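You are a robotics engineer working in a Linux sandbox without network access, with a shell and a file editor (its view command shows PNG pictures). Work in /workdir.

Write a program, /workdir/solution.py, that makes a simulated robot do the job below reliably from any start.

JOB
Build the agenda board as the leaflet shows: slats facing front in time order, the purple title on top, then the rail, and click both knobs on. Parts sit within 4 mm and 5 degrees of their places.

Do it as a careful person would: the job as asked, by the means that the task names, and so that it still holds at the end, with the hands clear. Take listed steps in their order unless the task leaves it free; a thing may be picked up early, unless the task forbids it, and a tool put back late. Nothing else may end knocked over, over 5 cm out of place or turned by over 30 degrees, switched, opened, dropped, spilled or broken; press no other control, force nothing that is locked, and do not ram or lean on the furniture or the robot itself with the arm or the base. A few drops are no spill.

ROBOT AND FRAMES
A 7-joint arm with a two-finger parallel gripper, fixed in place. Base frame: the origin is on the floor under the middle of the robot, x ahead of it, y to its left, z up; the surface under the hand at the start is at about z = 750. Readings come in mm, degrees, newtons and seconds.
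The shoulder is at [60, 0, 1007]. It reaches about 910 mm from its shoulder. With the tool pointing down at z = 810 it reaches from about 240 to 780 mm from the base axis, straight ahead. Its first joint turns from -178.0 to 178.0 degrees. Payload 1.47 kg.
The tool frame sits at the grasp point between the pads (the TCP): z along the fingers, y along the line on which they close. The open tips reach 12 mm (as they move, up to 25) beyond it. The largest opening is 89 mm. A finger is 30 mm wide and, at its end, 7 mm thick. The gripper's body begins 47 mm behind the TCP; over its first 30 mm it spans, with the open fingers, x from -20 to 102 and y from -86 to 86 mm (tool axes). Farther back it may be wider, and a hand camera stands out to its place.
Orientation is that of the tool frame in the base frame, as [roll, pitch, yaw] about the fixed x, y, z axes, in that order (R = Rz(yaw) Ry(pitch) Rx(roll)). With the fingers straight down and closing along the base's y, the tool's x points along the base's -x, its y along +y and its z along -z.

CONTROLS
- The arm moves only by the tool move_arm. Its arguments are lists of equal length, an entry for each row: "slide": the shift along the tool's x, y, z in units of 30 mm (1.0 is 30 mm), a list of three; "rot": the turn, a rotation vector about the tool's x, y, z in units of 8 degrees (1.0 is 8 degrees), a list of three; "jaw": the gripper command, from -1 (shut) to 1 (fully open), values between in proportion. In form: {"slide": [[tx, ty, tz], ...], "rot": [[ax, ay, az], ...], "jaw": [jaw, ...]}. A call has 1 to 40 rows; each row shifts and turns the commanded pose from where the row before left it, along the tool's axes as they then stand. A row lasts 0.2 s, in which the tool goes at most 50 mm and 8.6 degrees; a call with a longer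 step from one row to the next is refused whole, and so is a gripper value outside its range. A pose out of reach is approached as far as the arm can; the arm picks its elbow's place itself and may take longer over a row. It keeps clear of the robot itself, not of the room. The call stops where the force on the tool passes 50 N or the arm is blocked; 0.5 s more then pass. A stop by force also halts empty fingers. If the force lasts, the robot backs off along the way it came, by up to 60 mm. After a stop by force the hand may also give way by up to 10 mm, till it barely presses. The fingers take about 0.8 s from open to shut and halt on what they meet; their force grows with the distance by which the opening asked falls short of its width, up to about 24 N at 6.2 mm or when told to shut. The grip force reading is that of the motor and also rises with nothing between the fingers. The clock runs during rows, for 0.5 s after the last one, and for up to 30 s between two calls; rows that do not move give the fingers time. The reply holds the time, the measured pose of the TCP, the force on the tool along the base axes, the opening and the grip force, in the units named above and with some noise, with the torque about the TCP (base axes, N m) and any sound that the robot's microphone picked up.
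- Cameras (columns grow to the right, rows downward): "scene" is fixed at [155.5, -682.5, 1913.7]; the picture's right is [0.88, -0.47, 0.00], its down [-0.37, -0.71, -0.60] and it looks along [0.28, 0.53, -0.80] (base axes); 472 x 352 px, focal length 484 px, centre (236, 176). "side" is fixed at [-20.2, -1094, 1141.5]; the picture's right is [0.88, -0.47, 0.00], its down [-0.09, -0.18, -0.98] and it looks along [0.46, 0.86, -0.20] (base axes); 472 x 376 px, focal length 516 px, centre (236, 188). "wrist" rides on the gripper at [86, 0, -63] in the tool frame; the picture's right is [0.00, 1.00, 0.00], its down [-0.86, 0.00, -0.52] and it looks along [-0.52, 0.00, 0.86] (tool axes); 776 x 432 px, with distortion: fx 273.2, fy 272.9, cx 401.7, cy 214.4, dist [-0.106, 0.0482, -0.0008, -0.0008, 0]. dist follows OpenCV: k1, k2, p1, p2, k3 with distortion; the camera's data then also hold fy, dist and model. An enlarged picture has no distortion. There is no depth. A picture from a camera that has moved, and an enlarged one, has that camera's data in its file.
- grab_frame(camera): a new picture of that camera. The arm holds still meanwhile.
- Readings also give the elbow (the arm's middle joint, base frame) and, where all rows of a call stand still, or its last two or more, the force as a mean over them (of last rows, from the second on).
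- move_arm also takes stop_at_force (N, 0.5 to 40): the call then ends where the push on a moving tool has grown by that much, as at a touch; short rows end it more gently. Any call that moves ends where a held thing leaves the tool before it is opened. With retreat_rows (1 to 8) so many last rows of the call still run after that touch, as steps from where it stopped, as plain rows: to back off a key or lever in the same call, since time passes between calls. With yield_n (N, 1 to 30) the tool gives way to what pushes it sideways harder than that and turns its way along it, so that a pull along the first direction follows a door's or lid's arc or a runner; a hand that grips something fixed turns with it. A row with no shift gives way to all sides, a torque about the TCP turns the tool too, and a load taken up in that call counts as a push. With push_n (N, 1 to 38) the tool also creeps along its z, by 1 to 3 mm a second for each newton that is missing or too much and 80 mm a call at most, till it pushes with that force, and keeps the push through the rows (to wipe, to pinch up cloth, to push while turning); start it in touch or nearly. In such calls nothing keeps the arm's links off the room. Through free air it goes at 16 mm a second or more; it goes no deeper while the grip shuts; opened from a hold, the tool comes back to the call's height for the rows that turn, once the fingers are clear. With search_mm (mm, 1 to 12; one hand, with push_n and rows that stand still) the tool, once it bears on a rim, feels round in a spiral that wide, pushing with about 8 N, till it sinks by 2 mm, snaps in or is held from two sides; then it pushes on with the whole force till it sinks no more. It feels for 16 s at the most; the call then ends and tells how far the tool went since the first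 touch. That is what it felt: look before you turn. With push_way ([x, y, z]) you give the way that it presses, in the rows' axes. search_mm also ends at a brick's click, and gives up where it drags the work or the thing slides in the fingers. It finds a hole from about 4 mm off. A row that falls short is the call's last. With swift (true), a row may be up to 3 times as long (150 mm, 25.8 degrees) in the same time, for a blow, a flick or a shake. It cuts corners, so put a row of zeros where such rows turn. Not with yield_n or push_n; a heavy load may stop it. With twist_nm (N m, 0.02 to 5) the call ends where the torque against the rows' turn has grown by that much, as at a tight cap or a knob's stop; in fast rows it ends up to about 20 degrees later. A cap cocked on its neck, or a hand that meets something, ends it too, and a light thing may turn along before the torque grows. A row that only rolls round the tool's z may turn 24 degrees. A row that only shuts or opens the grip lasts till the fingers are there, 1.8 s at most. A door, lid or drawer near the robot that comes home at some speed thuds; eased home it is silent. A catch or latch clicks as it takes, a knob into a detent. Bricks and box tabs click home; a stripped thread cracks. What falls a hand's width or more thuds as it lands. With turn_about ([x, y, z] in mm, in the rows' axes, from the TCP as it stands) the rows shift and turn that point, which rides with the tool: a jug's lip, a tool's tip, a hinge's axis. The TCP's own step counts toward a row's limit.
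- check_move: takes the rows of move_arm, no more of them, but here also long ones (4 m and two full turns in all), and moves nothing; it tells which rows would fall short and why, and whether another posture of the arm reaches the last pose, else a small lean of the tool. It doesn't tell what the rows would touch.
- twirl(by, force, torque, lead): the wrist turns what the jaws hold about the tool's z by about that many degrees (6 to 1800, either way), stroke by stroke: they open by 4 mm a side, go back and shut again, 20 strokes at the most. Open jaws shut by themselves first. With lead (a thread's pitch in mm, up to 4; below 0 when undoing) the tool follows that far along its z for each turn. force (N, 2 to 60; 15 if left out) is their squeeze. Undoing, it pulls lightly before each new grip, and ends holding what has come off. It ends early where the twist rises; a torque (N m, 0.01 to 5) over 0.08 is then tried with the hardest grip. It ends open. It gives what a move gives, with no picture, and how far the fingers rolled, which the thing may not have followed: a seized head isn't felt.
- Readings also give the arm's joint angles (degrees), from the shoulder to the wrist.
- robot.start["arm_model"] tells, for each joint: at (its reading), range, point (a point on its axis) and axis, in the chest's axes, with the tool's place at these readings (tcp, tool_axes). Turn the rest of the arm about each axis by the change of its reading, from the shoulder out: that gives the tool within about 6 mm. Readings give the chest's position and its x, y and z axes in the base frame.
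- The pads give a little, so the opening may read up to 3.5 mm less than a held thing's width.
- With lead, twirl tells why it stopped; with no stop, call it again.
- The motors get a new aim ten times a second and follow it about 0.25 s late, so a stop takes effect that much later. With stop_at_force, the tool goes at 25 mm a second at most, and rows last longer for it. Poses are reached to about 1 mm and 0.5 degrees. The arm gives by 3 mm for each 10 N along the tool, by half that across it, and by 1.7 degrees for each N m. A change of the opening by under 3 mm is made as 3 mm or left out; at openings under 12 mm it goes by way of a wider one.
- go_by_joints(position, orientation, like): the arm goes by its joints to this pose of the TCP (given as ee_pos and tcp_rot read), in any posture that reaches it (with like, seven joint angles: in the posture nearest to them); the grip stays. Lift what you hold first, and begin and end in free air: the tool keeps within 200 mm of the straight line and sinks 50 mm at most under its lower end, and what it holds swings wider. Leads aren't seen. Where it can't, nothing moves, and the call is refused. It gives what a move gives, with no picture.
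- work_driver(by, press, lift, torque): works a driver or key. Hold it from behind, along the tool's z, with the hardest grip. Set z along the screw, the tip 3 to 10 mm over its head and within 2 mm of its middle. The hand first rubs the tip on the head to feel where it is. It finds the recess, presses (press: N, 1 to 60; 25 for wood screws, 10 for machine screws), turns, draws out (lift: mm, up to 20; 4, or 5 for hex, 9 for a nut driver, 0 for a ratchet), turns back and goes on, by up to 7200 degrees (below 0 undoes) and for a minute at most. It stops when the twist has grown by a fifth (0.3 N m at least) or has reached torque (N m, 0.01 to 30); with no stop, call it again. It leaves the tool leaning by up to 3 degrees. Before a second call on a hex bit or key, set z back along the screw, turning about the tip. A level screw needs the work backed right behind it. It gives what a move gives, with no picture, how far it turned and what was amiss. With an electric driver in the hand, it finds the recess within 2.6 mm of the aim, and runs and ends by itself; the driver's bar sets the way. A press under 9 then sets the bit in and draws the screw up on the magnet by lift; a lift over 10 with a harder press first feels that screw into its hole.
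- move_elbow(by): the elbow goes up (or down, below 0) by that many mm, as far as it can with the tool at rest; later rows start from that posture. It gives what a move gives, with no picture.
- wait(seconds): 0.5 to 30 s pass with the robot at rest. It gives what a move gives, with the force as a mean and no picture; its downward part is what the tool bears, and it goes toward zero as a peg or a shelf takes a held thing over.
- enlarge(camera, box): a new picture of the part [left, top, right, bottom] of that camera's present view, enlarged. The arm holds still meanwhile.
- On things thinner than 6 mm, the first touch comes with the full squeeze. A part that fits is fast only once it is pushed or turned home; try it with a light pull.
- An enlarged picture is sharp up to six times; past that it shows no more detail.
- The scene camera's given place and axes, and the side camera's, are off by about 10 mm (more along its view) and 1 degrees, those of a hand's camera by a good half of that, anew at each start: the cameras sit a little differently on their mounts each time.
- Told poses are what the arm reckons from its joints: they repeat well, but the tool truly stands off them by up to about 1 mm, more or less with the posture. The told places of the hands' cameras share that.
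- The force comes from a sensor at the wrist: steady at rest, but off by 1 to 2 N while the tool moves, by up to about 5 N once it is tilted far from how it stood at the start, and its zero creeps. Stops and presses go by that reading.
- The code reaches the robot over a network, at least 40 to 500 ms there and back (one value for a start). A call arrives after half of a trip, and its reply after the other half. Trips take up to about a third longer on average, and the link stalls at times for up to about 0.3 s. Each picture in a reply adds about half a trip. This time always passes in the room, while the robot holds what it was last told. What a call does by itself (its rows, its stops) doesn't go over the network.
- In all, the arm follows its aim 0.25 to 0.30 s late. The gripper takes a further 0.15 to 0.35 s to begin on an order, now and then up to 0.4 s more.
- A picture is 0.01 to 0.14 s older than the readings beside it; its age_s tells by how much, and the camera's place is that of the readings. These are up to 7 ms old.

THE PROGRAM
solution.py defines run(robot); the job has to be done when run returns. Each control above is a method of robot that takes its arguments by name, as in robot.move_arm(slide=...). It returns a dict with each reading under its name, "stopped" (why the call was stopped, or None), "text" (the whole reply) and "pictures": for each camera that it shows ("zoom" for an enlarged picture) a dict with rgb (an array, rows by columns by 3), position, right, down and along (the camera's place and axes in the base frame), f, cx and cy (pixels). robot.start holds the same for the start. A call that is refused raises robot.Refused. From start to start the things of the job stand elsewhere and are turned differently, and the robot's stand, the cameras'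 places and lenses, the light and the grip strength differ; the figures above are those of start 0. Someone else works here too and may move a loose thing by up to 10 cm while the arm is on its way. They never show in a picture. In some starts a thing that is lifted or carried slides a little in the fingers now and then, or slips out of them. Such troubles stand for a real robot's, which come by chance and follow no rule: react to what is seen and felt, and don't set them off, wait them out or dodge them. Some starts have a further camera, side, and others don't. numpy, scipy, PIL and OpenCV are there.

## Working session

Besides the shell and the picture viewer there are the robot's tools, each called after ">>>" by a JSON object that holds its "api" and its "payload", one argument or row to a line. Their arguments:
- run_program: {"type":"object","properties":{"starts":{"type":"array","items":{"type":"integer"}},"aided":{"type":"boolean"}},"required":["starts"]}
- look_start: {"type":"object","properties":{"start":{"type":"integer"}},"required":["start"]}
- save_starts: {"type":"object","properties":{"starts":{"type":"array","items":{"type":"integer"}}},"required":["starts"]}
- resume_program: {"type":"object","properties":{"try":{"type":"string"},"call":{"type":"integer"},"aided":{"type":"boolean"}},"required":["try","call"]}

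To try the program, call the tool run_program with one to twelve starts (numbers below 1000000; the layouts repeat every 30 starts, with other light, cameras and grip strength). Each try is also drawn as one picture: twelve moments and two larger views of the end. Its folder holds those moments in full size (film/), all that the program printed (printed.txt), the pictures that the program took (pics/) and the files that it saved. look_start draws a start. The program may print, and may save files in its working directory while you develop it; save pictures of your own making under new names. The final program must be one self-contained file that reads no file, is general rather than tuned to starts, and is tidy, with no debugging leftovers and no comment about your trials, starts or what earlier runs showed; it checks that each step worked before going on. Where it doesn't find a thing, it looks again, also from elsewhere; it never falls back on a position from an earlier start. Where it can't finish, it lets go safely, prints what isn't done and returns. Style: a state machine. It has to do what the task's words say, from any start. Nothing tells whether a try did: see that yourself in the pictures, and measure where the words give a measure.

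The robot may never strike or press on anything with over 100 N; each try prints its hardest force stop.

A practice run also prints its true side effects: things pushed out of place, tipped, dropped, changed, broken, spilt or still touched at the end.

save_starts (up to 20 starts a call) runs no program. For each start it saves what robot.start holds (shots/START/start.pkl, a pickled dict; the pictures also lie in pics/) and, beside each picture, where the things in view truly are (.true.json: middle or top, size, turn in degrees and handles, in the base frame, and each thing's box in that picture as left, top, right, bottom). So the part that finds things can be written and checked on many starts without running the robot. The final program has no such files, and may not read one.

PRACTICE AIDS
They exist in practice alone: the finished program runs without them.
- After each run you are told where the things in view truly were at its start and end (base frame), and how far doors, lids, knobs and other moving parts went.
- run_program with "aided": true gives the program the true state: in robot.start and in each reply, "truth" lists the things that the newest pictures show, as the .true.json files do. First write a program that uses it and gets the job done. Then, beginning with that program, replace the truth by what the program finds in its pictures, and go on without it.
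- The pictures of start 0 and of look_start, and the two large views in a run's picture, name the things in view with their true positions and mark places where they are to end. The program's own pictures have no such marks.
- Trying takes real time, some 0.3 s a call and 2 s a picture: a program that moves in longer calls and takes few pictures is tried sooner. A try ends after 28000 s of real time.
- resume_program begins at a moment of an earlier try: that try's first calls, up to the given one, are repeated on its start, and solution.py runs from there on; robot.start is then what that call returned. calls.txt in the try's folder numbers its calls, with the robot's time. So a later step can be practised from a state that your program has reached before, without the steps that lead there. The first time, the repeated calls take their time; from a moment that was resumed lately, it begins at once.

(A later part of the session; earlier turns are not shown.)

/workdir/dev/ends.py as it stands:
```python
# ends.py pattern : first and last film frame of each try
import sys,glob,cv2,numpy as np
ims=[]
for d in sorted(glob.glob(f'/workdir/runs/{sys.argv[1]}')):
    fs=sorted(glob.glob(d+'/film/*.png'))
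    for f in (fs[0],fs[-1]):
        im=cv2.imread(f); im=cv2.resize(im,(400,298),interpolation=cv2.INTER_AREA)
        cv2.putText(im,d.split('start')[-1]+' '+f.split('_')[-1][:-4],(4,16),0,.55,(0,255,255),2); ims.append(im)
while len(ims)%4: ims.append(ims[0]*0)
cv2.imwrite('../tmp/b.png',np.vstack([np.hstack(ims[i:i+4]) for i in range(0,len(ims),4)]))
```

>>> {"api": "run_program", "payload": {
  "starts": [250,251,252,253,254,255,256,257,258,259,260,261]
}}

```text
start 250: the program ran to its end; ended at 735 s after 413 calls; force stops 0; side effects: none; picture: runs/053_start250/film.png
truly, at the start (base frame, mm): agenda plinth middle [567.0, 172.0, 768.0], turned 3.0 degrees; grooved post middle [778.0, -57.0, 864.0], turned -114.0 degrees; grooved post middle [753.0, -112.0, 864.0], turned 66.0 degrees; blue slat middle [571.0, 355.0, 768.0], turned -91.0 degrees; teal slat middle [673.0, 353.0, 768.0], turned -91.0 degrees; green slat middle [503.0, 356.0, 768.0], turned -91.0 degrees; yellow slat middle [605.0, 354.0, 768.0], turned -91.0 degrees; orange slat middle [469.0, 356.0, 768.0], turned -91.0 degrees; red slat middle [639.0, 354.0, 768.0], turned -91.0 degrees; purple slat middle [537.0, 355.0, 768.0], turned -91.0 degrees; top rail middle [559.0, -197.0, 768.0], turned -86.0 degrees; black knob middle [725.0, -220.0, 763.0], turned 114.0 degrees; black knob middle [642.0, -304.0, 763.0], turned 113.0 degrees; slat rack middle [571.0, 355.0, 757.0], turned -91.0 degrees; agenda board leaflet middle [838.0, 319.0, 883.0], turned -91.0 degrees
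truly, at the end (base frame, mm): agenda plinth middle [567.0, 172.0, 768.0], turned 3.0 degrees; grooved post middle [461.0, 167.0, 866.0], turned 2.0 degrees; grooved post middle [673.0, 176.0, 866.0], turned -177.0 degrees; blue slat middle [568.0, 171.0, 798.0], turned 3.0 degrees; teal slat middle [567.0, 172.0, 822.0], turned 3.0 degrees; green slat middle [567.0, 172.0, 846.0], turned 3.0 degrees; yellow slat middle [567.0, 172.0, 870.0], turned 3.0 degrees; orange slat middle [567.0, 172.0, 894.0], turned 3.0 degrees; red slat middle [567.0, 172.0, 918.0], turned 3.0 degrees; purple slat middle [567.0, 172.0, 942.0], turned 3.0 degrees; top rail middle [566.0, 172.0, 959.0], turned 3.0 degrees; black knob middle [677.0, 177.0, 976.0], turned 117.0 degrees; black knob middle [457.0, 166.0, 976.0], turned 143.0 degrees; rail rest middle [559.0, -197.0, 757.0], turned -86.0 degrees; slat rack middle [572.0, 355.0, 757.0], turned -91.0 degrees
GAUGE: the yellow slipped out
PICK: the knob is no longer there
FIND: the knob was not found
The agenda board is built.

start 251: the program ran to its end; ended at 622 s after 339 calls; force stops 0; side effects: none; picture: runs/053_start251/film.png
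truly, at the start (base frame, mm): agenda plinth middle [580.0, 23.0, 768.0], turned 179.0 degrees; grooved post middle [621.0, -119.0, 864.0], turned -70.0 degrees; grooved post middle [642.0, -175.0, 864.0], turned 110.0 degrees; blue slat middle [621.0, 351.0, 768.0], turned -92.0 degrees; teal slat middle [723.0, 347.0, 768.0], turned -92.0 degrees; green slat middle [553.0, 353.0, 768.0], turned -92.0 degrees; yellow slat middle [655.0, 349.0, 768.0], turned -92.0 degrees; orange slat middle [519.0, 354.0, 768.0], turned -92.0 degrees; red slat middle [689.0, 348.0, 768.0], turned -92.0 degrees; purple slat middle [587.0, 352.0, 768.0], turned -92.0 degrees; top rail middle [430.0, -265.0, 768.0], turned -103.0 degrees; black knob middle [611.0, -304.0, 763.0], turned 98.0 degrees; black knob middle [602.0, -400.0, 763.0], turned 126.0 degrees; rail rest middle [430.0, -265.0, 757.0], turned -103.0 degrees; post block middle [632.0, -147.0, 768.0], turned -70.0 degrees; red plug middle [598.0, -485.0, 756.0], turned -90.0 degrees
truly, at the end (base frame, mm): agenda plinth middle [580.0, 23.0, 768.0], turned 179.0 degrees; grooved post middle [474.0, 25.0, 866.0], turned -1.0 degrees; grooved post middle [686.0, 21.0, 866.0], turned 179.0 degrees; blue slat middle [581.0, 23.0, 798.0], turned 179.0 degrees; teal slat middle [581.0, 23.0, 822.0], turned 179.0 degrees; green slat middle [581.0, 24.0, 846.0], turned 179.0 degrees; yellow slat middle [581.0, 23.0, 870.0], turned 179.0 degrees; orange slat middle [581.0, 23.0, 894.0], turned 179.0 degrees; red slat middle [581.0, 23.0, 918.0], turned 179.0 degrees; purple slat middle [580.0, 23.0, 942.0], turned 179.0 degrees; top rail middle [579.0, 24.0, 959.0], turned -1.0 degrees; black knob middle [690.0, 21.0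, 976.0], turned 97.0 degrees; black knob middle [470.0, 25.0, 976.0], turned 148.0 degrees; post block middle [631.0, -147.0, 768.0], turned -70.0 degrees
PICK: the knob is no longer there
FIND: the knob was not found
The agenda board is built.

start 252: the program ran to its end; ended at 556 s after 319 calls; force stops 0; side effects: none; picture: runs/053_start252/film.png
truly, at the start (base frame, mm): agenda plinth middle [584.0, 53.0, 768.0], turned 146.0 degrees; grooved post middle [816.0, -168.0, 864.0], turned -124.0 degrees; grooved post middle [782.0, -217.0, 864.0], turned 56.0 degrees; blue slat middle [614.0, 303.0, 768.0], turned -88.0 degrees; teal slat middle [716.0, 306.0, 768.0], turned -88.0 degrees; green slat middle [546.0, 301.0, 768.0], turned -88.0 degrees; yellow slat middle [648.0, 304.0, 768.0], turned -88.0 degrees; orange slat middle [512.0, 300.0, 768.0], turned -88.0 degrees; red slat middle [682.0, 305.0, 768.0], turned -88.0 degrees; purple slat middle [580.0, 302.0, 768.0], turned -88.0 degrees; top rail middle [489.0, -212.0, 768.0], turned -97.0 degrees; black knob middle [589.0, -253.0, 763.0], turned 86.0 degrees; black knob middle [665.0, -393.0, 763.0], turned 1.0 degrees
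truly, at the end (base frame, mm): agenda plinth middle [584.0, 53.0, 768.0], turned 146.0 degrees; grooved post middle [496.0, 112.0, 866.0], turned -34.0 degrees; grooved post middle [673.0, -6.0, 866.0], turned 146.0 degrees; blue slat middle [584.0, 53.0, 798.0], turned 146.0 degrees; teal slat middle [585.0, 53.0, 822.0], turned 146.0 degrees; green slat middle [585.0, 53.0, 846.0], turned 146.0 degrees; yellow slat middle [585.0, 53.0, 870.0], turned 146.0 degrees; orange slat middle [584.0, 53.0, 894.0], turned 146.0 degrees; red slat middle [585.0, 53.0, 918.0], turned 146.0 degrees; purple slat middle [584.0, 53.0, 942.0], turned 146.0 degrees; top rail middle [584.0, 53.0, 959.0], turned -34.0 degrees; black knob middle [493.0, 114.0, 976.0], turned 83.0 degrees; black knob middle [676.0, -8.0, 976.0], turned -3.0 degrees; slat rack middle [612.0, 303.0, 757.0], turned -88.0 degrees
The agenda board is built.

start 253: the program ran to its end; ended at 737 s after 394 calls; force stops 0; side effects: none; picture: runs/053_start253/film.png
truly, at the start (base frame, mm): agenda plinth middle [634.0, 167.0, 768.0], turned -39.0 degrees; grooved post middle [649.0, -26.0, 864.0], turned -107.0 degrees; grooved post middle [631.0, -83.0, 864.0], turned 73.0 degrees; blue slat middle [546.0, 420.0, 768.0], turned -87.0 degrees; teal slat middle [648.0, 425.0, 768.0], turned -87.0 degrees; green slat middle [478.0, 417.0, 768.0], turned -87.0 degrees; yellow slat middle [580.0, 422.0, 768.0], turned -87.0 degrees; orange slat middle [444.0, 415.0, 768.0], turned -87.0 degrees; red slat middle [614.0, 423.0, 768.0], turned -87.0 degrees; purple slat middle [512.0, 418.0, 768.0], turned -87.0 degrees; top rail middle [460.0, -145.0, 768.0], turned -107.0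 degrees; black knob middle [611.0, -197.0, 763.0], turned -71.0 degrees; black knob middle [715.0, -262.0, 763.0], turned 156.0 degrees; post block middle [640.0, -55.0, 768.0], turned -107.0 degrees; rail rest middle [460.0, -145.0, 757.0], turned -107.0 degrees
truly, at the end (base frame, mm): agenda plinth middle [634.0, 167.0, 768.0], turned -39.0 degrees; grooved post middle [717.0, 101.0, 866.0], turned 141.0 degrees; grooved post middle [551.0, 234.0, 866.0], turned -39.0 degrees; blue slat middle [634.0, 167.0, 798.0], turned -39.0 degrees; teal slat middle [634.0, 168.0, 822.0], turned -39.0 degrees; green slat middle [635.0, 167.0, 846.0], turned -39.0 degrees; yellow slat middle [635.0, 167.0, 870.0], turned -39.0 degrees; orange slat middle [635.0, 167.0, 894.0], turned -39.0 degrees; red slat middle [634.0, 168.0, 918.0], turned -39.0 degrees; purple slat middle [635.0, 167.0, 942.0], turned -39.0 degrees; top rail middle [634.0, 167.0, 959.0], turned -38.0 degrees; black knob middle [547.0, 237.0, 976.0], turned -95.0 degrees; black knob middle [720.0, 99.0, 976.0], turned 132.0 degrees; post block middle [640.0, -55.0, 768.0], turned -107.0 degrees; slat rack middle [546.0, 420.0, 757.0], turned -87.0 degrees; rail rest middle [460.0, -145.0, 757.0], turned -107.0 degrees
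GAUGE: the yellow slipped out
GAUGE: the rail slipped out
The agenda board is built.

start 254: the program ran to its end; ended at 626 s after 341 calls; force stops 0; side effects: none; picture: runs/053_start254/film.png
truly, at the start (base frame, mm): agenda plinth middle [507.0, 232.0, 768.0], turned 61.0 degrees; grooved post middle [720.0, 11.0, 864.0], turned -84.0 degrees; grooved post middle [726.0, -49.0, 864.0], turned 96.0 degrees; blue slat middle [492.0, 528.0, 768.0], turned -88.0 degrees; teal slat middle [594.0, 532.0, 768.0], turned -88.0 degrees; green slat middle [424.0, 525.0, 768.0], turned -88.0 degrees; yellow slat middle [526.0, 529.0, 768.0], turned -88.0 degrees; orange slat middle [390.0, 523.0, 768.0], turned -88.0 degrees; red slat middle [560.0, 531.0, 768.0], turned -88.0 degrees; purple slat middle [458.0, 526.0, 768.0], turned -88.0 degrees; top rail middle [559.0, -107.0, 768.0], turned -93.0 degrees; black knob middle [695.0, -120.0, 763.0], turned -66.0 degrees; black knob middle [691.0, -213.0, 763.0], turned 100.0 degrees; slat rack middle [492.0, 528.0, 757.0], turned -88.0 degrees
truly, at the end (base frame, mm): agenda plinth middle [507.0, 232.0, 768.0], turned 61.0 degrees; grooved post middle [456.0, 139.0, 866.0], turned 61.0 degrees; grooved post middle [558.0, 325.0, 866.0], turned -119.0 degrees; blue slat middle [507.0, 232.0, 798.0], turned 61.0 degrees; teal slat middle [507.0, 232.0, 822.0], turned 61.0 degrees; green slat middle [507.0, 232.0, 846.0], turned 61.0 degrees; yellow slat middle [507.0, 232.0, 870.0], turned 61.0 degrees; orange slat middle [508.0, 233.0, 894.0], turned 61.0 degrees; red slat middle [507.0, 232.0, 918.0], turned 61.0 degrees; purple slat middle [507.0, 233.0, 942.0], turned 61.0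 degrees; top rail middle [507.0, 232.0, 959.0], turned 61.0 degrees; black knob middle [454.0, 136.0, 976.0], turned -50.0 degrees; black knob middle [560.0, 329.0, 976.0], turned -139.0 degrees; rail rest middle [559.0, -107.0, 757.0], turned -93.0 degrees; post block middle [723.0, -19.0, 768.0], turned -84.0 degrees
The agenda board is built.

start 255: the program ran to its end; ended at 585 s after 315 calls; force stops 0; side effects: none; picture: runs/053_start255/film.png
truly, at the start (base frame, mm): agenda plinth middle [475.0, 38.0, 768.0], turned -175.0 degrees; grooved post middle [683.0, -101.0, 864.0], turned -104.0 degrees; grooved post middle [668.0, -159.0, 864.0], turned 76.0 degrees; blue slat middle [644.0, 282.0, 768.0], turned -97.0 degrees; teal slat middle [745.0, 270.0, 768.0], turned -97.0 degrees; green slat middle [576.0, 289.0, 768.0], turned -97.0 degrees; yellow slat middle [678.0, 278.0, 768.0], turned -97.0 degrees; orange slat middle [543.0, 293.0, 768.0], turned -97.0 degrees; red slat middle [711.0, 274.0, 768.0], turned -97.0 degrees; purple slat middle [610.0, 286.0, 768.0], turned -97.0 degrees; top rail middle [527.0, -316.0, 768.0], turned -102.0 degrees; black knob middle [740.0, -289.0, 763.0], turned 72.0 degrees; black knob middle [624.0, -251.0, 763.0], turned 102.0 degrees
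truly, at the end (base frame, mm): agenda plinth middle [475.0, 38.0, 768.0], turned -175.0 degrees; grooved post middle [581.0, 48.0, 866.0], turned -175.0 degrees; grooved post middle [369.0, 29.0, 866.0], turned 5.0 degrees; blue slat middle [475.0, 38.0, 798.0], turned -175.0 degrees; teal slat middle [475.0, 38.0, 822.0], turned -175.0 degrees; green slat middle [476.0, 38.0, 846.0], turned -175.0 degrees; yellow slat middle [476.0, 38.0, 870.0], turned -175.0 degrees; orange slat middle [476.0, 38.0, 894.0], turned -175.0 degrees; red slat middle [476.0, 38.0, 918.0], turned -175.0 degrees; purple slat middle [476.0, 39.0, 942.0], turned -175.0 degrees; top rail middle [475.0, 38.0, 959.0], turned 5.0 degrees; black knob middle [365.0, 28.0, 976.0], turned 107.0 degrees; black knob middle [585.0, 48.0, 976.0], turned 138.0 degrees
The agenda board is built.

start 256: the program ran to its end; ended at 577 s after 329 calls; force stops 0; side effects: none; picture: runs/053_start256/film.png
truly, at the start (base frame, mm): agenda plinth middle [481.0, -1.0, 768.0], turned 4.0 degrees; grooved post middle [709.0, -272.0, 864.0], turned -129.0 degrees; grooved post middle [671.0, -319.0, 864.0], turned 51.0 degrees; blue slat middle [608.0, 243.0, 768.0], turned -103.0 degrees; teal slat middle [707.0, 220.0, 768.0], turned -103.0 degrees; green slat middle [542.0, 259.0, 768.0], turned -103.0 degrees; yellow slat middle [641.0, 236.0, 768.0], turned -103.0 degrees; orange slat middle [509.0, 267.0, 768.0], turned -103.0 degrees; red slat middle [674.0, 228.0, 768.0], turned -103.0 degrees; purple slat middle [575.0, 251.0, 768.0], turned -103.0 degrees; top rail middle [407.0, -289.0, 768.0], turned -119.0 degrees; black knob middle [657.0, -425.0, 763.0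], turned -45.0 degrees; black knob middle [557.0, -431.0, 763.0], turned 103.0 degrees; rail rest middle [407.0, -289.0, 757.0], turned -119.0 degrees
truly, at the end (base frame, mm): agenda plinth middle [481.0, -1.0, 768.0], turned 4.0 degrees; grooved post middle [375.0, -9.0, 866.0], turned 4.0 degrees; grooved post middle [586.0, 7.0, 866.0], turned -176.0 degrees; blue slat middle [481.0, -1.0, 798.0], turned 4.0 degrees; teal slat middle [481.0, 0.0, 822.0], turned 4.0 degrees; green slat middle [482.0, -1.0, 846.0], turned 4.0 degrees; yellow slat middle [481.0, -1.0, 870.0], turned 4.0 degrees; orange slat middle [481.0, 0.0, 894.0], turned 4.0 degrees; red slat middle [481.0, 0.0, 918.0], turned 4.0 degrees; purple slat middle [481.0, 0.0, 942.0], turned 4.0 degrees; top rail middle [480.0, 0.0, 959.0], turned 4.0 degrees; black knob middle [591.0, 7.0, 976.0], turned -11.0 degrees; black knob middle [370.0, -9.0, 976.0], turned 153.0 degrees; rail rest middle [407.0, -289.0, 757.0], turned -119.0 degrees
The agenda board is built.

start 257: the program ran to its end; ended at 538 s after 324 calls; force stops 0; side effects: none; picture: runs/053_start257/film.png
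truly, at the start (base frame, mm): agenda plinth middle [503.0, 157.0, 768.0], turned -172.0 degrees; grooved post middle [613.0, -106.0, 864.0], turned -91.0 degrees; grooved post middle [612.0, -166.0, 864.0], turned 89.0 degrees; blue slat middle [600.0, 416.0, 768.0], turned -55.0 degrees; teal slat middle [684.0, 475.0, 768.0], turned -55.0 degrees; green slat middle [544.0, 377.0, 768.0], turned -55.0 degrees; yellow slat middle [628.0, 436.0, 768.0], turned -55.0 degrees; orange slat middle [516.0, 358.0, 768.0], turned -55.0 degrees; red slat middle [656.0, 455.0, 768.0], turned -55.0 degrees; purple slat middle [572.0, 397.0, 768.0], turned -55.0 degrees; top rail middle [518.0, -88.0, 768.0], turned -81.0 degrees; black knob middle [677.0, -75.0, 763.0], turned 79.0 degrees; black knob middle [684.0, -227.0, 763.0], turned 26.0 degrees; rail rest middle [518.0, -88.0, 757.0], turned -81.0 degrees
truly, at the end (base frame, mm): agenda plinth middle [503.0, 157.0, 768.0], turned -172.0 degrees; grooved post middle [398.0, 142.0, 866.0], turned 8.0 degrees; grooved post middle [608.0, 172.0, 866.0], turned -172.0 degrees; blue slat middle [503.0, 157.0, 798.0], turned -172.0 degrees; teal slat middle [503.0, 157.0, 822.0], turned -172.0 degrees; green slat middle [503.0, 158.0, 846.0], turned -172.0 degrees; yellow slat middle [503.0, 157.0, 870.0], turned -172.0 degrees; orange slat middle [503.0, 157.0, 894.0], turned -172.0 degrees; red slat middle [503.0, 157.0, 918.0], turned -172.0 degrees; purple slat middle [503.0, 157.0, 942.0], turned -172.0 degrees; top rail middle [502.0, 157.0, 959.0], turned 8.0 degrees; black knob middle [394.0, 142.0, 976.0], turned 88.0 degrees; black knob middle [612.0, 173.0, 976.0], turned 49.0 degrees
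The agenda board is built.

start 258: the program ran to its end; ended at 737 s after 379 calls; force stops 0; side effects: none; picture: runs/053_start258/film.png
truly, at the start (base frame, mm): agenda plinth middle [616.0, 261.0, 768.0], turned -12.0 degrees; grooved post middle [749.0, 10.0, 864.0], turned -85.0 degrees; grooved post middle [755.0, -50.0, 864.0], turned 95.0 degrees; blue slat middle [500.0, 484.0, 768.0], turned -84.0 degrees; teal slat middle [601.0, 494.0, 768.0], turned -84.0 degrees; green slat middle [432.0, 478.0, 768.0], turned -84.0 degrees; yellow slat middle [533.0, 488.0, 768.0], turned -84.0 degrees; orange slat middle [398.0, 474.0, 768.0], turned -84.0 degrees; red slat middle [567.0, 491.0, 768.0], turned -84.0 degrees; purple slat middle [466.0, 481.0, 768.0], turned -84.0 degrees; top rail middle [483.0, -17.0, 768.0], turned -74.0 degrees; black knob middle [580.0, -8.0, 763.0], turned 122.0 degrees; black knob middle [543.0, -195.0, 763.0], turned 124.0 degrees; rail rest middle [483.0, -17.0, 757.0], turned -74.0 degrees
truly, at the end (base frame, mm): agenda plinth middle [616.0, 261.0, 768.0], turned -12.0 degrees; grooved post middle [512.0, 283.0, 866.0], turned -12.0 degrees; grooved post middle [720.0, 239.0, 866.0], turned 168.0 degrees; blue slat middle [615.0, 261.0, 798.0], turned -12.0 degrees; teal slat middle [616.0, 261.0, 822.0], turned -12.0 degrees; green slat middle [617.0, 261.0, 846.0], turned -12.0 degrees; yellow slat middle [616.0, 261.0, 870.0], turned -12.0 degrees; orange slat middle [617.0, 260.0, 894.0], turned -12.0 degrees; red slat middle [617.0, 261.0, 918.0], turned -12.0 degrees; purple slat middle [617.0, 260.0, 942.0], turned -12.0 degrees; top rail middle [616.0, 261.0, 959.0],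 turned -12.0 degrees; black knob middle [724.0, 238.0, 976.0], turned 120.0 degrees; black knob middle [508.0, 283.0, 976.0], turned 126.0 degrees; rail rest middle [483.0, -17.0, 757.0], turned -74.0 degrees; slat rack middle [498.0, 484.0, 757.0], turned -84.0 degrees; post block middle [752.0, -20.0, 768.0], turned -85.0 degrees
CARRY: the arm was stopped on its way: stopped in row 6: the held thing left the tool; the commanded pose is now the measured one
The agenda board is built.

start 259: the program ran to its end; ended at 568 s after 326 calls; force stops 0; side effects: none; picture: runs/053_start259/film.png
truly, at the start (base frame, mm): agenda plinth middle [545.0, 36.0, 768.0], turned -5.0 degrees; grooved post middle [739.0, -172.0, 864.0], turned -118.0 degrees; grooved post middle [710.0, -225.0, 864.0], turned 62.0 degrees; blue slat middle [549.0, 307.0, 768.0], turned -107.0 degrees; teal slat middle [646.0, 277.0, 768.0], turned -107.0 degrees; green slat middle [484.0, 327.0, 768.0], turned -107.0 degrees; yellow slat middle [581.0, 297.0, 768.0], turned -107.0 degrees; orange slat middle [451.0, 337.0, 768.0], turned -107.0 degrees; red slat middle [614.0, 287.0, 768.0], turned -107.0 degrees; purple slat middle [516.0, 317.0, 768.0], turned -107.0 degrees; top rail middle [514.0, -294.0, 768.0], turned -64.0 degrees; black knob middle [614.0, -249.0, 763.0], turned 21.0 degrees; black knob middle [780.0, -349.0, 763.0], turned 60.0 degrees; slat rack middle [549.0, 307.0, 757.0], turned -107.0 degrees; post block middle [725.0, -199.0, 768.0], turned -118.0 degrees; rail rest middle [514.0, -294.0, 757.0], turned -64.0 degrees
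truly, at the end (base frame, mm): agenda plinth middle [545.0, 36.0, 768.0], turned -5.0 degrees; grooved post middle [439.0, 46.0, 866.0], turned -6.0 degrees; grooved post middle [651.0, 26.0, 866.0], turned 174.0 degrees; blue slat middle [545.0, 36.0, 798.0], turned -5.0 degrees; teal slat middle [546.0, 36.0, 822.0], turned -5.0 degrees; green slat middle [546.0, 36.0, 846.0], turned -5.0 degrees; yellow slat middle [546.0, 36.0, 870.0], turned -5.0 degrees; orange slat middle [546.0, 36.0, 894.0], turned -5.0 degrees; red slat middle [546.0, 36.0, 918.0], turned -6.0 degrees; purple slat middle [546.0, 36.0, 942.0], turned -6.0 degrees; top rail middle [545.0, 36.0, 959.0], turned -5.0 degrees; black knob middle [435.0, 46.0, 976.0], turned 45.0 degrees; black knob middle [655.0, 25.0, 976.0], turned 84.0 degrees; rail rest middle [514.0, -294.0, 757.0], turned -64.0 degrees
The agenda board is built.

start 260: the program ran to its end; ended at 635 s after 370 calls; force stops 0; side effects: none; picture: runs/053_start260/film.png
truly, at the start (base frame, mm): agenda plinth middle [619.0, 56.0, 768.0], turned 1.0 degrees; grooved post middle [691.0, -66.0, 864.0], turned -87.0 degrees; grooved post middle [695.0, -126.0, 864.0], turned 93.0 degrees; blue slat middle [642.0, 276.0, 768.0], turned -109.0 degrees; teal slat middle [738.0, 242.0, 768.0], turned -109.0 degrees; green slat middle [578.0, 298.0, 768.0], turned -109.0 degrees; yellow slat middle [674.0, 264.0, 768.0], turned -109.0 degrees; orange slat middle [545.0, 309.0, 768.0], turned -109.0 degrees; red slat middle [706.0, 253.0, 768.0], turned -109.0 degrees; purple slat middle [610.0, 287.0, 768.0], turned -109.0 degrees; top rail middle [545.0, -191.0, 768.0], turned -96.0 degrees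; black knob middle [765.0, -96.0, 763.0], turned 53.0 degrees; black knob middle [732.0, -248.0, 763.0], turned 62.0 degrees; rail rest middle [545.0, -191.0, 757.0], turned -96.0 degrees
truly, at the end (base frame, mm): agenda plinth middle [619.0, 56.0, 768.0], turned 1.0 degrees; grooved post middle [513.0, 55.0, 866.0], turned 1.0 degrees; grooved post middle [725.0, 57.0, 866.0], turned -179.0 degrees; blue slat middle [618.0, 56.0, 798.0], turned 1.0 degrees; teal slat middle [619.0, 56.0, 822.0], turned 1.0 degrees; green slat middle [619.0, 56.0, 846.0], turned 1.0 degrees; yellow slat middle [619.0, 56.0, 870.0], turned 1.0 degrees; orange slat middle [619.0, 56.0, 894.0], turned 1.0 degrees; red slat middle [619.0, 56.0, 918.0], turned 1.0 degrees; purple slat middle [619.0, 56.0, 942.0], turned 1.0 degrees; top rail middle [618.0, 56.0, 959.0], turned 0.0 degrees; black knob middle [509.0, 55.0, 976.0], turned 54.0 degrees; black knob middle [728.0, 57.0, 976.0], turned 78.0 degrees; rail rest middle [545.0, -191.0, 757.0], turned -96.0 degrees; post block middle [693.0, -96.0, 768.0], turned -87.0 degrees
FIND: the knob was not found
The agenda board is built.

start 261: the program ran to its end; ended at 784 s after 397 calls; force stops 0; side effects: none; picture: runs/053_start261/film.png
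truly, at the start (base frame, mm): agenda plinth middle [677.0, 113.0, 768.0], turned 165.0 degrees; grooved post middle [709.0, -90.0, 864.0], turned -111.0 degrees; grooved post middle [688.0, -146.0, 864.0], turned 69.0 degrees; blue slat middle [589.0, 363.0, 768.0], turned -96.0 degrees; teal slat middle [690.0, 352.0, 768.0], turned -96.0 degrees; green slat middle [521.0, 371.0, 768.0], turned -96.0 degrees; yellow slat middle [623.0, 359.0, 768.0], turned -96.0 degrees; orange slat middle [488.0, 374.0, 768.0], turned -96.0 degrees; red slat middle [657.0, 356.0, 768.0], turned -96.0 degrees; purple slat middle [555.0, 367.0, 768.0], turned -96.0 degrees; top rail middle [533.0, -108.0, 768.0], turned -120.0 degrees; black knob middle [797.0, -216.0, 763.0], turned -35.0 degrees; black knob middle [724.0, -296.0, 763.0], turned 26.0 degrees; rail rest middle [533.0, -108.0, 757.0], turned -120.0 degrees; post block middle [699.0, -118.0, 768.0], turned -111.0 degrees
truly, at the end (base frame, mm): agenda plinth middle [677.0, 113.0, 768.0], turned 165.0 degrees; grooved post middle [780.0, 85.0, 866.0], turned 165.0 degrees; grooved post middle [575.0, 140.0, 866.0], turned -15.0 degrees; blue slat middle [677.0, 113.0, 798.0], turned 165.0 degrees; teal slat middle [678.0, 113.0, 822.0], turned 165.0 degrees; green slat middle [678.0, 113.0, 846.0], turned 165.0 degrees; yellow slat middle [677.0, 113.0, 870.0], turned 165.0 degrees; orange slat middle [678.0, 113.0, 894.0], turned 165.0 degrees; red slat middle [677.0, 113.0, 918.0], turned 165.0 degrees; purple slat middle [677.0, 113.0, 942.0], turned 165.0 degrees; top rail middle [678.0, 113.0, 959.0], turned 165.0 degrees; black knob middle [784.0, 84.0, 976.0], turned -20.0 degrees; black knob middle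 [571.0, 141.0, 976.0], turned 41.0 degrees; slat rack middle [590.0, 363.0, 757.0], turned -96.0 degrees; rail rest middle [533.0, -108.0, 757.0], turned -120.0 degrees
CARRY: the arm was stopped on its way: stopped in row 13: the held thing left the tool; the commanded pose is now the measured one
The agenda board is built.
```

```bash
cd /workdir/dev; python3 ends.py '053_*'; cmp ../solution.py ../runs/053_start261/solution.py && echo same; cat > w53.py <<'EOF'
import glob,cv2,numpy as np,os
rows=[]
for s in (250,251,253,258,260,261):
    fs=sorted(glob.glob(f'/workdir/runs/053_start{s}/pics/*.png'))[5:]
    idx=[i for i in range(1,len(fs)-1) if 'wrist' in fs[i] and 'wrist' in fs[i+1] and 'wrist' not in fs[i-1]]
    for i in idx:
        j=i
        while 'wrist' in fs[j]: j+=1
        ims=[]
        for f in (fs[i-2],fs[i-1],fs[j-2],fs[j],fs[j+1]):
            im=cv2.resize(cv2.imread(f),(320,180),interpolation=cv2.INTER_AREA); cv2.putText(im,f'{s}:{os.path.basename(f)[:3]}',(4,14),0,.5,(0,255,255),2); ims.append(im)
        rows.append(np.hstack(ims))
cv2.imwrite('../tmp/a.png',np.vstack(rows))
EOF
python3 w53.py
```

```text
same
```

View /workdir/tmp/b.png

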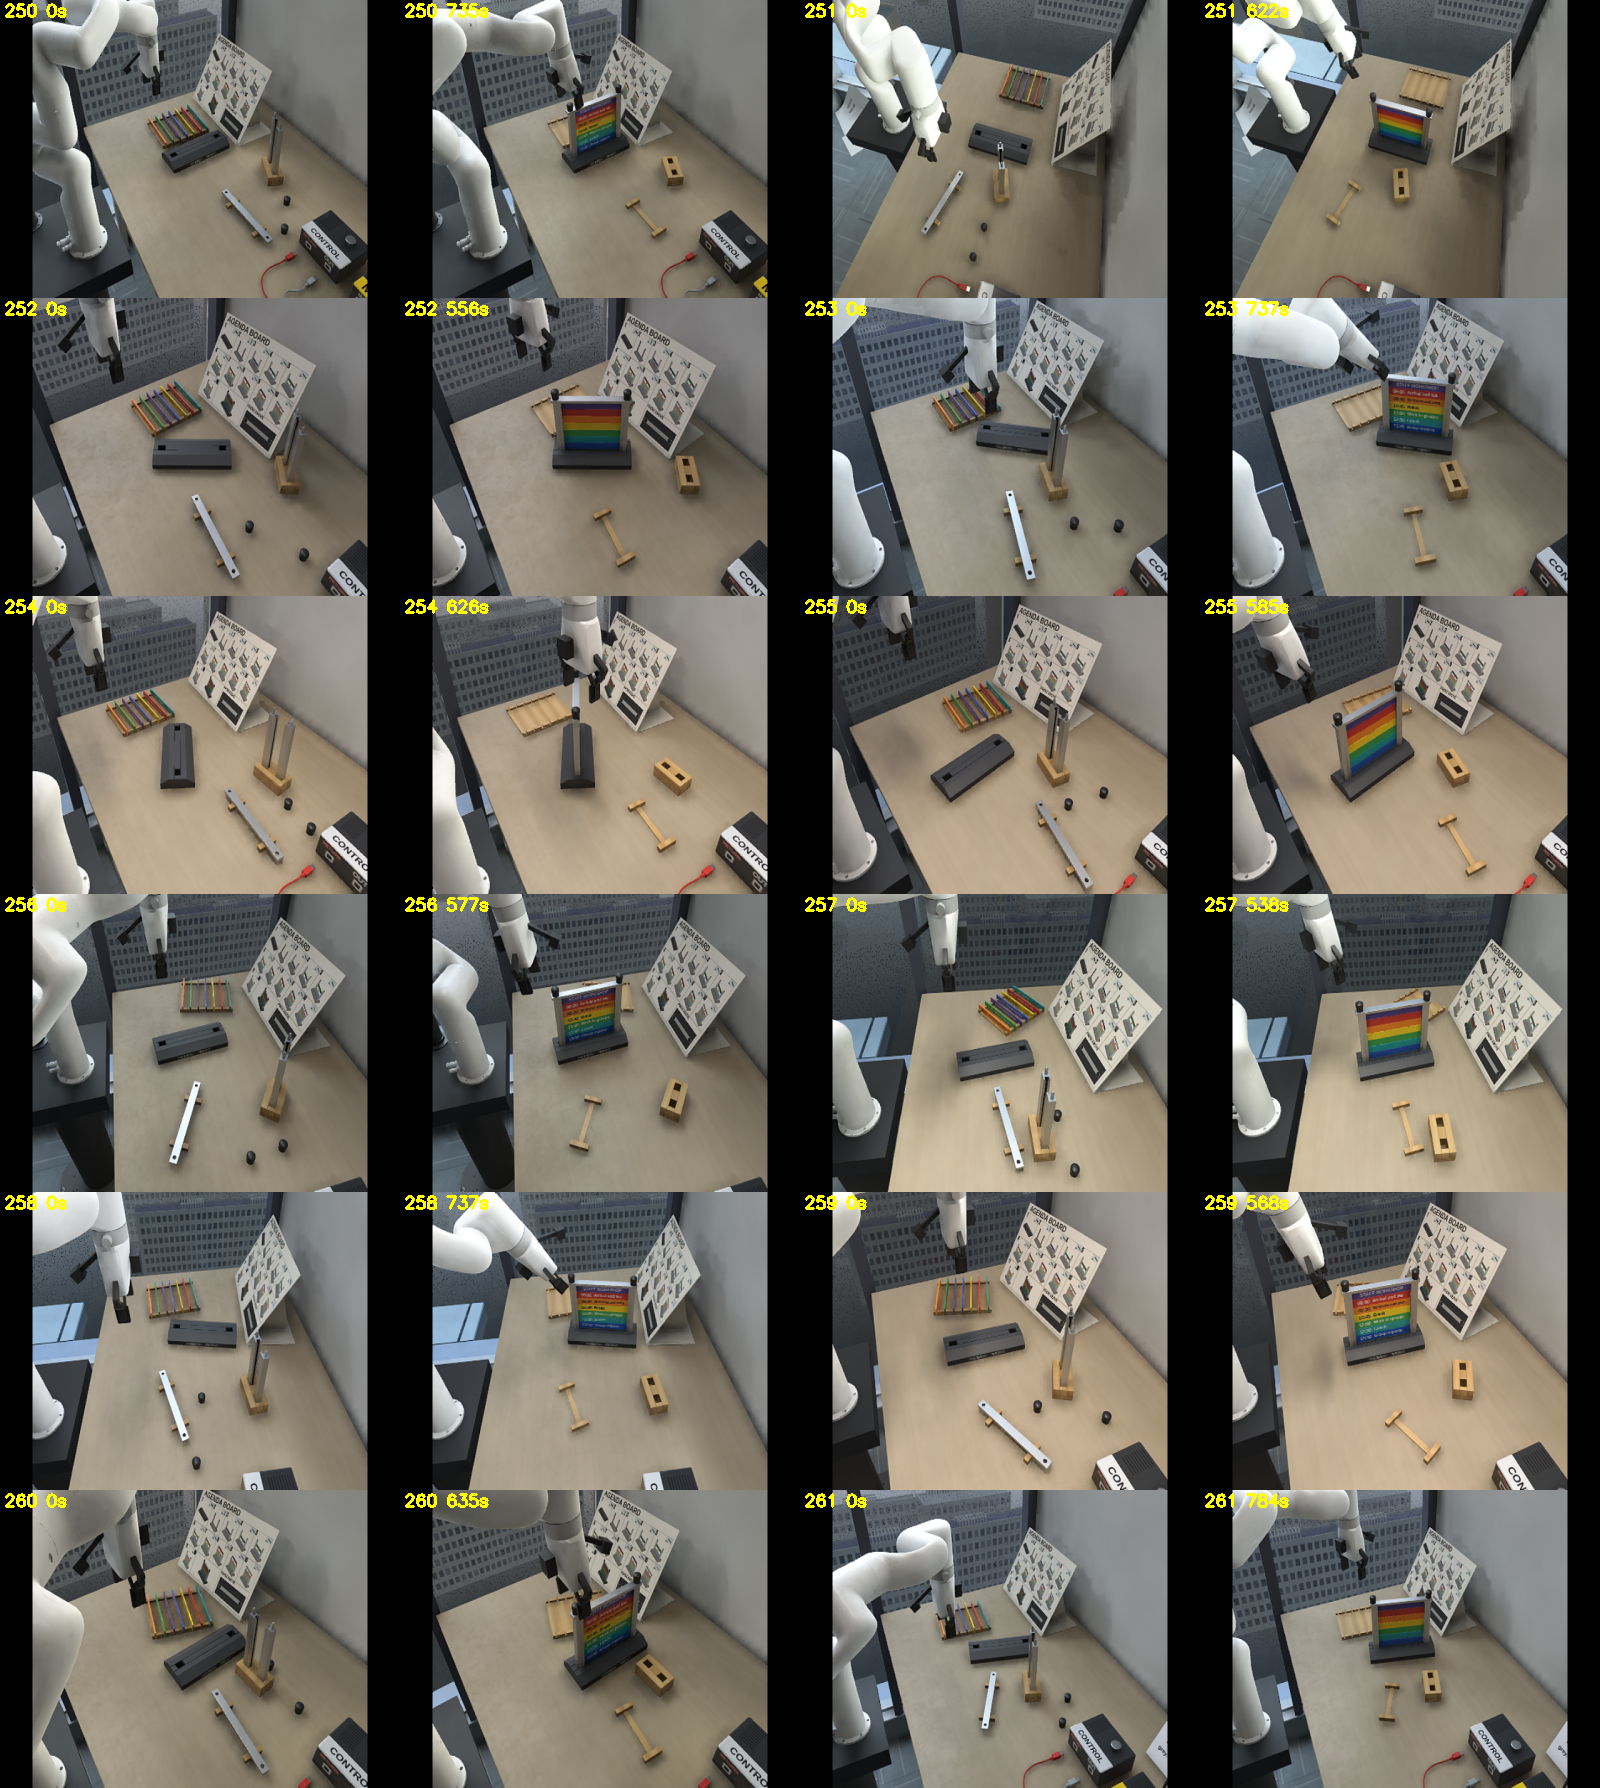

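View /workdir/tmp/a.png

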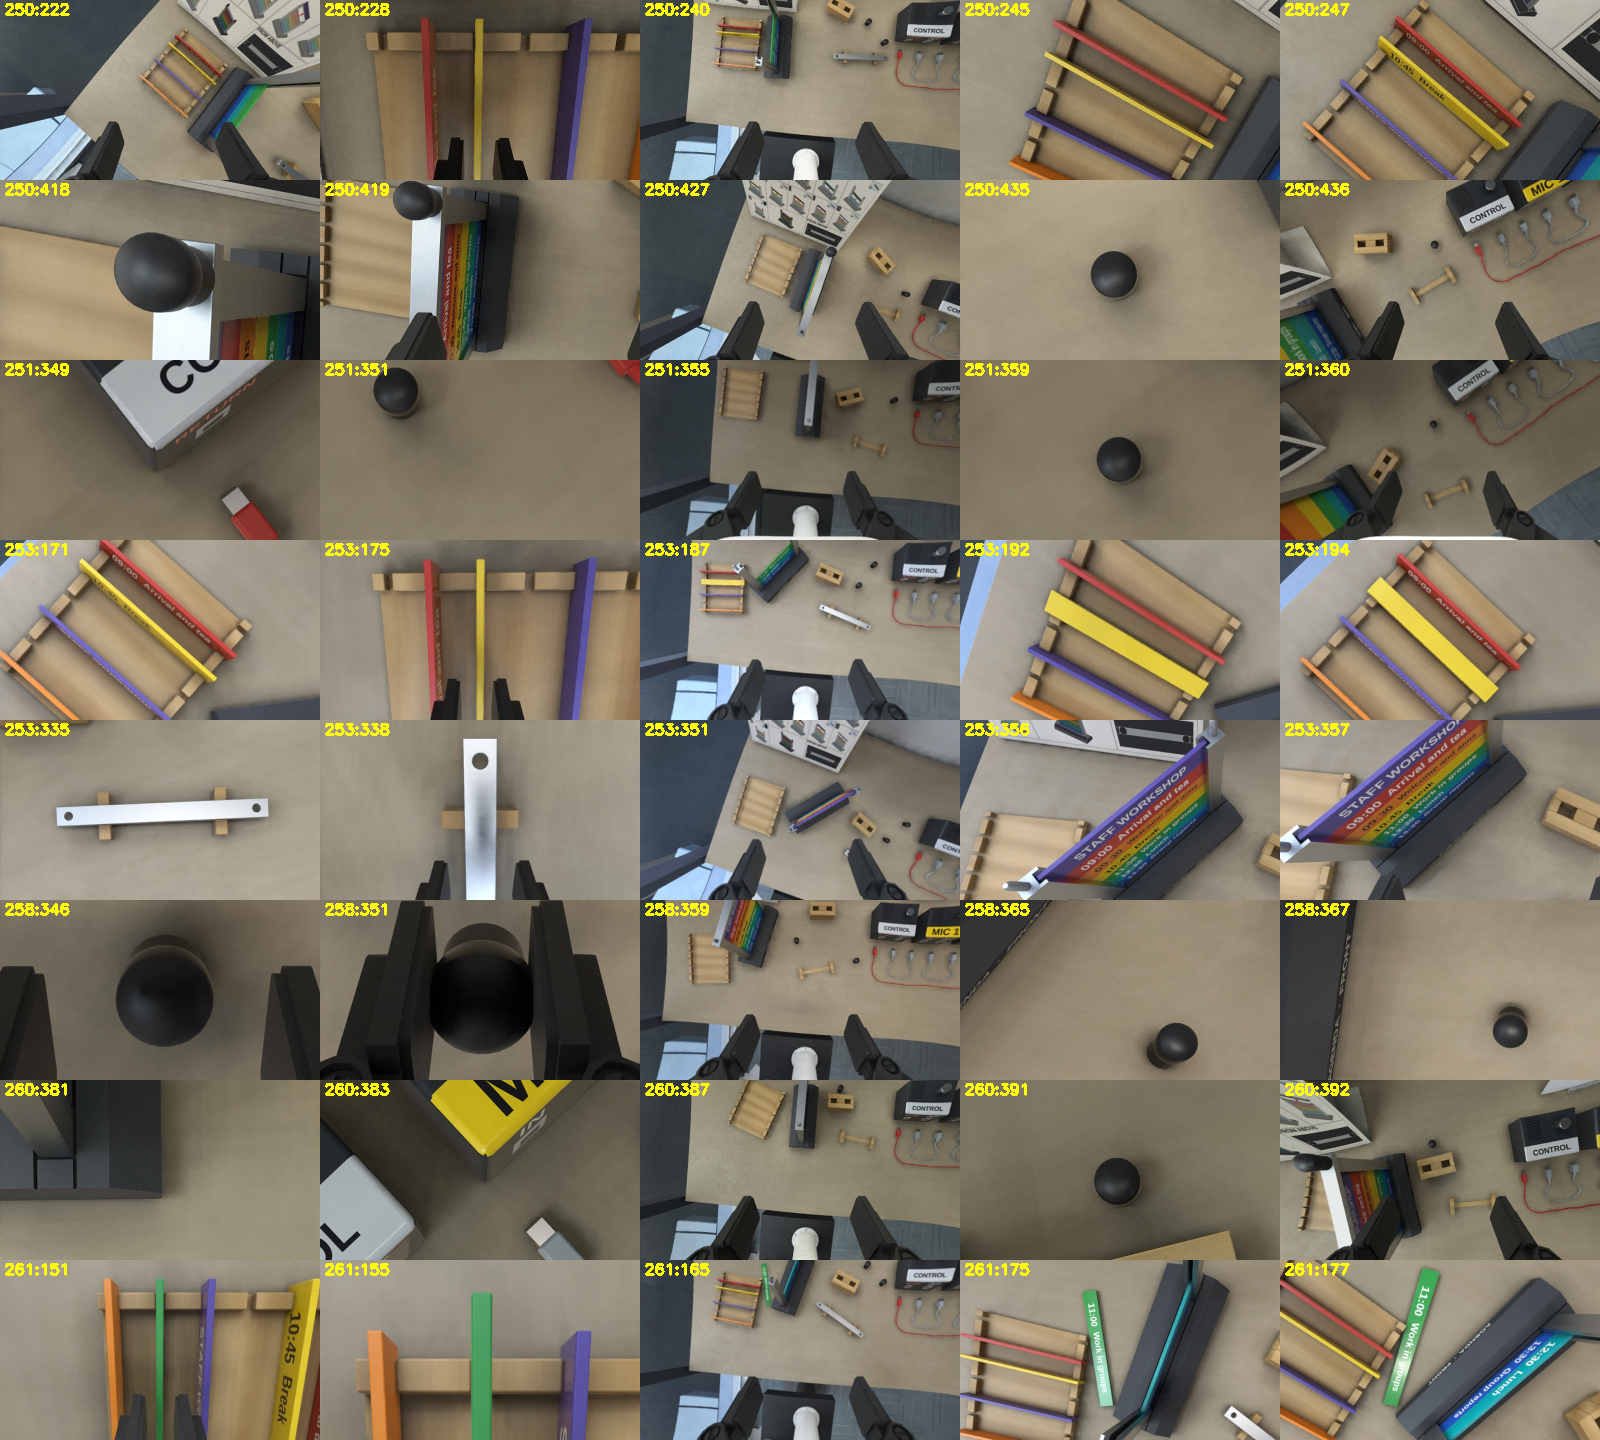

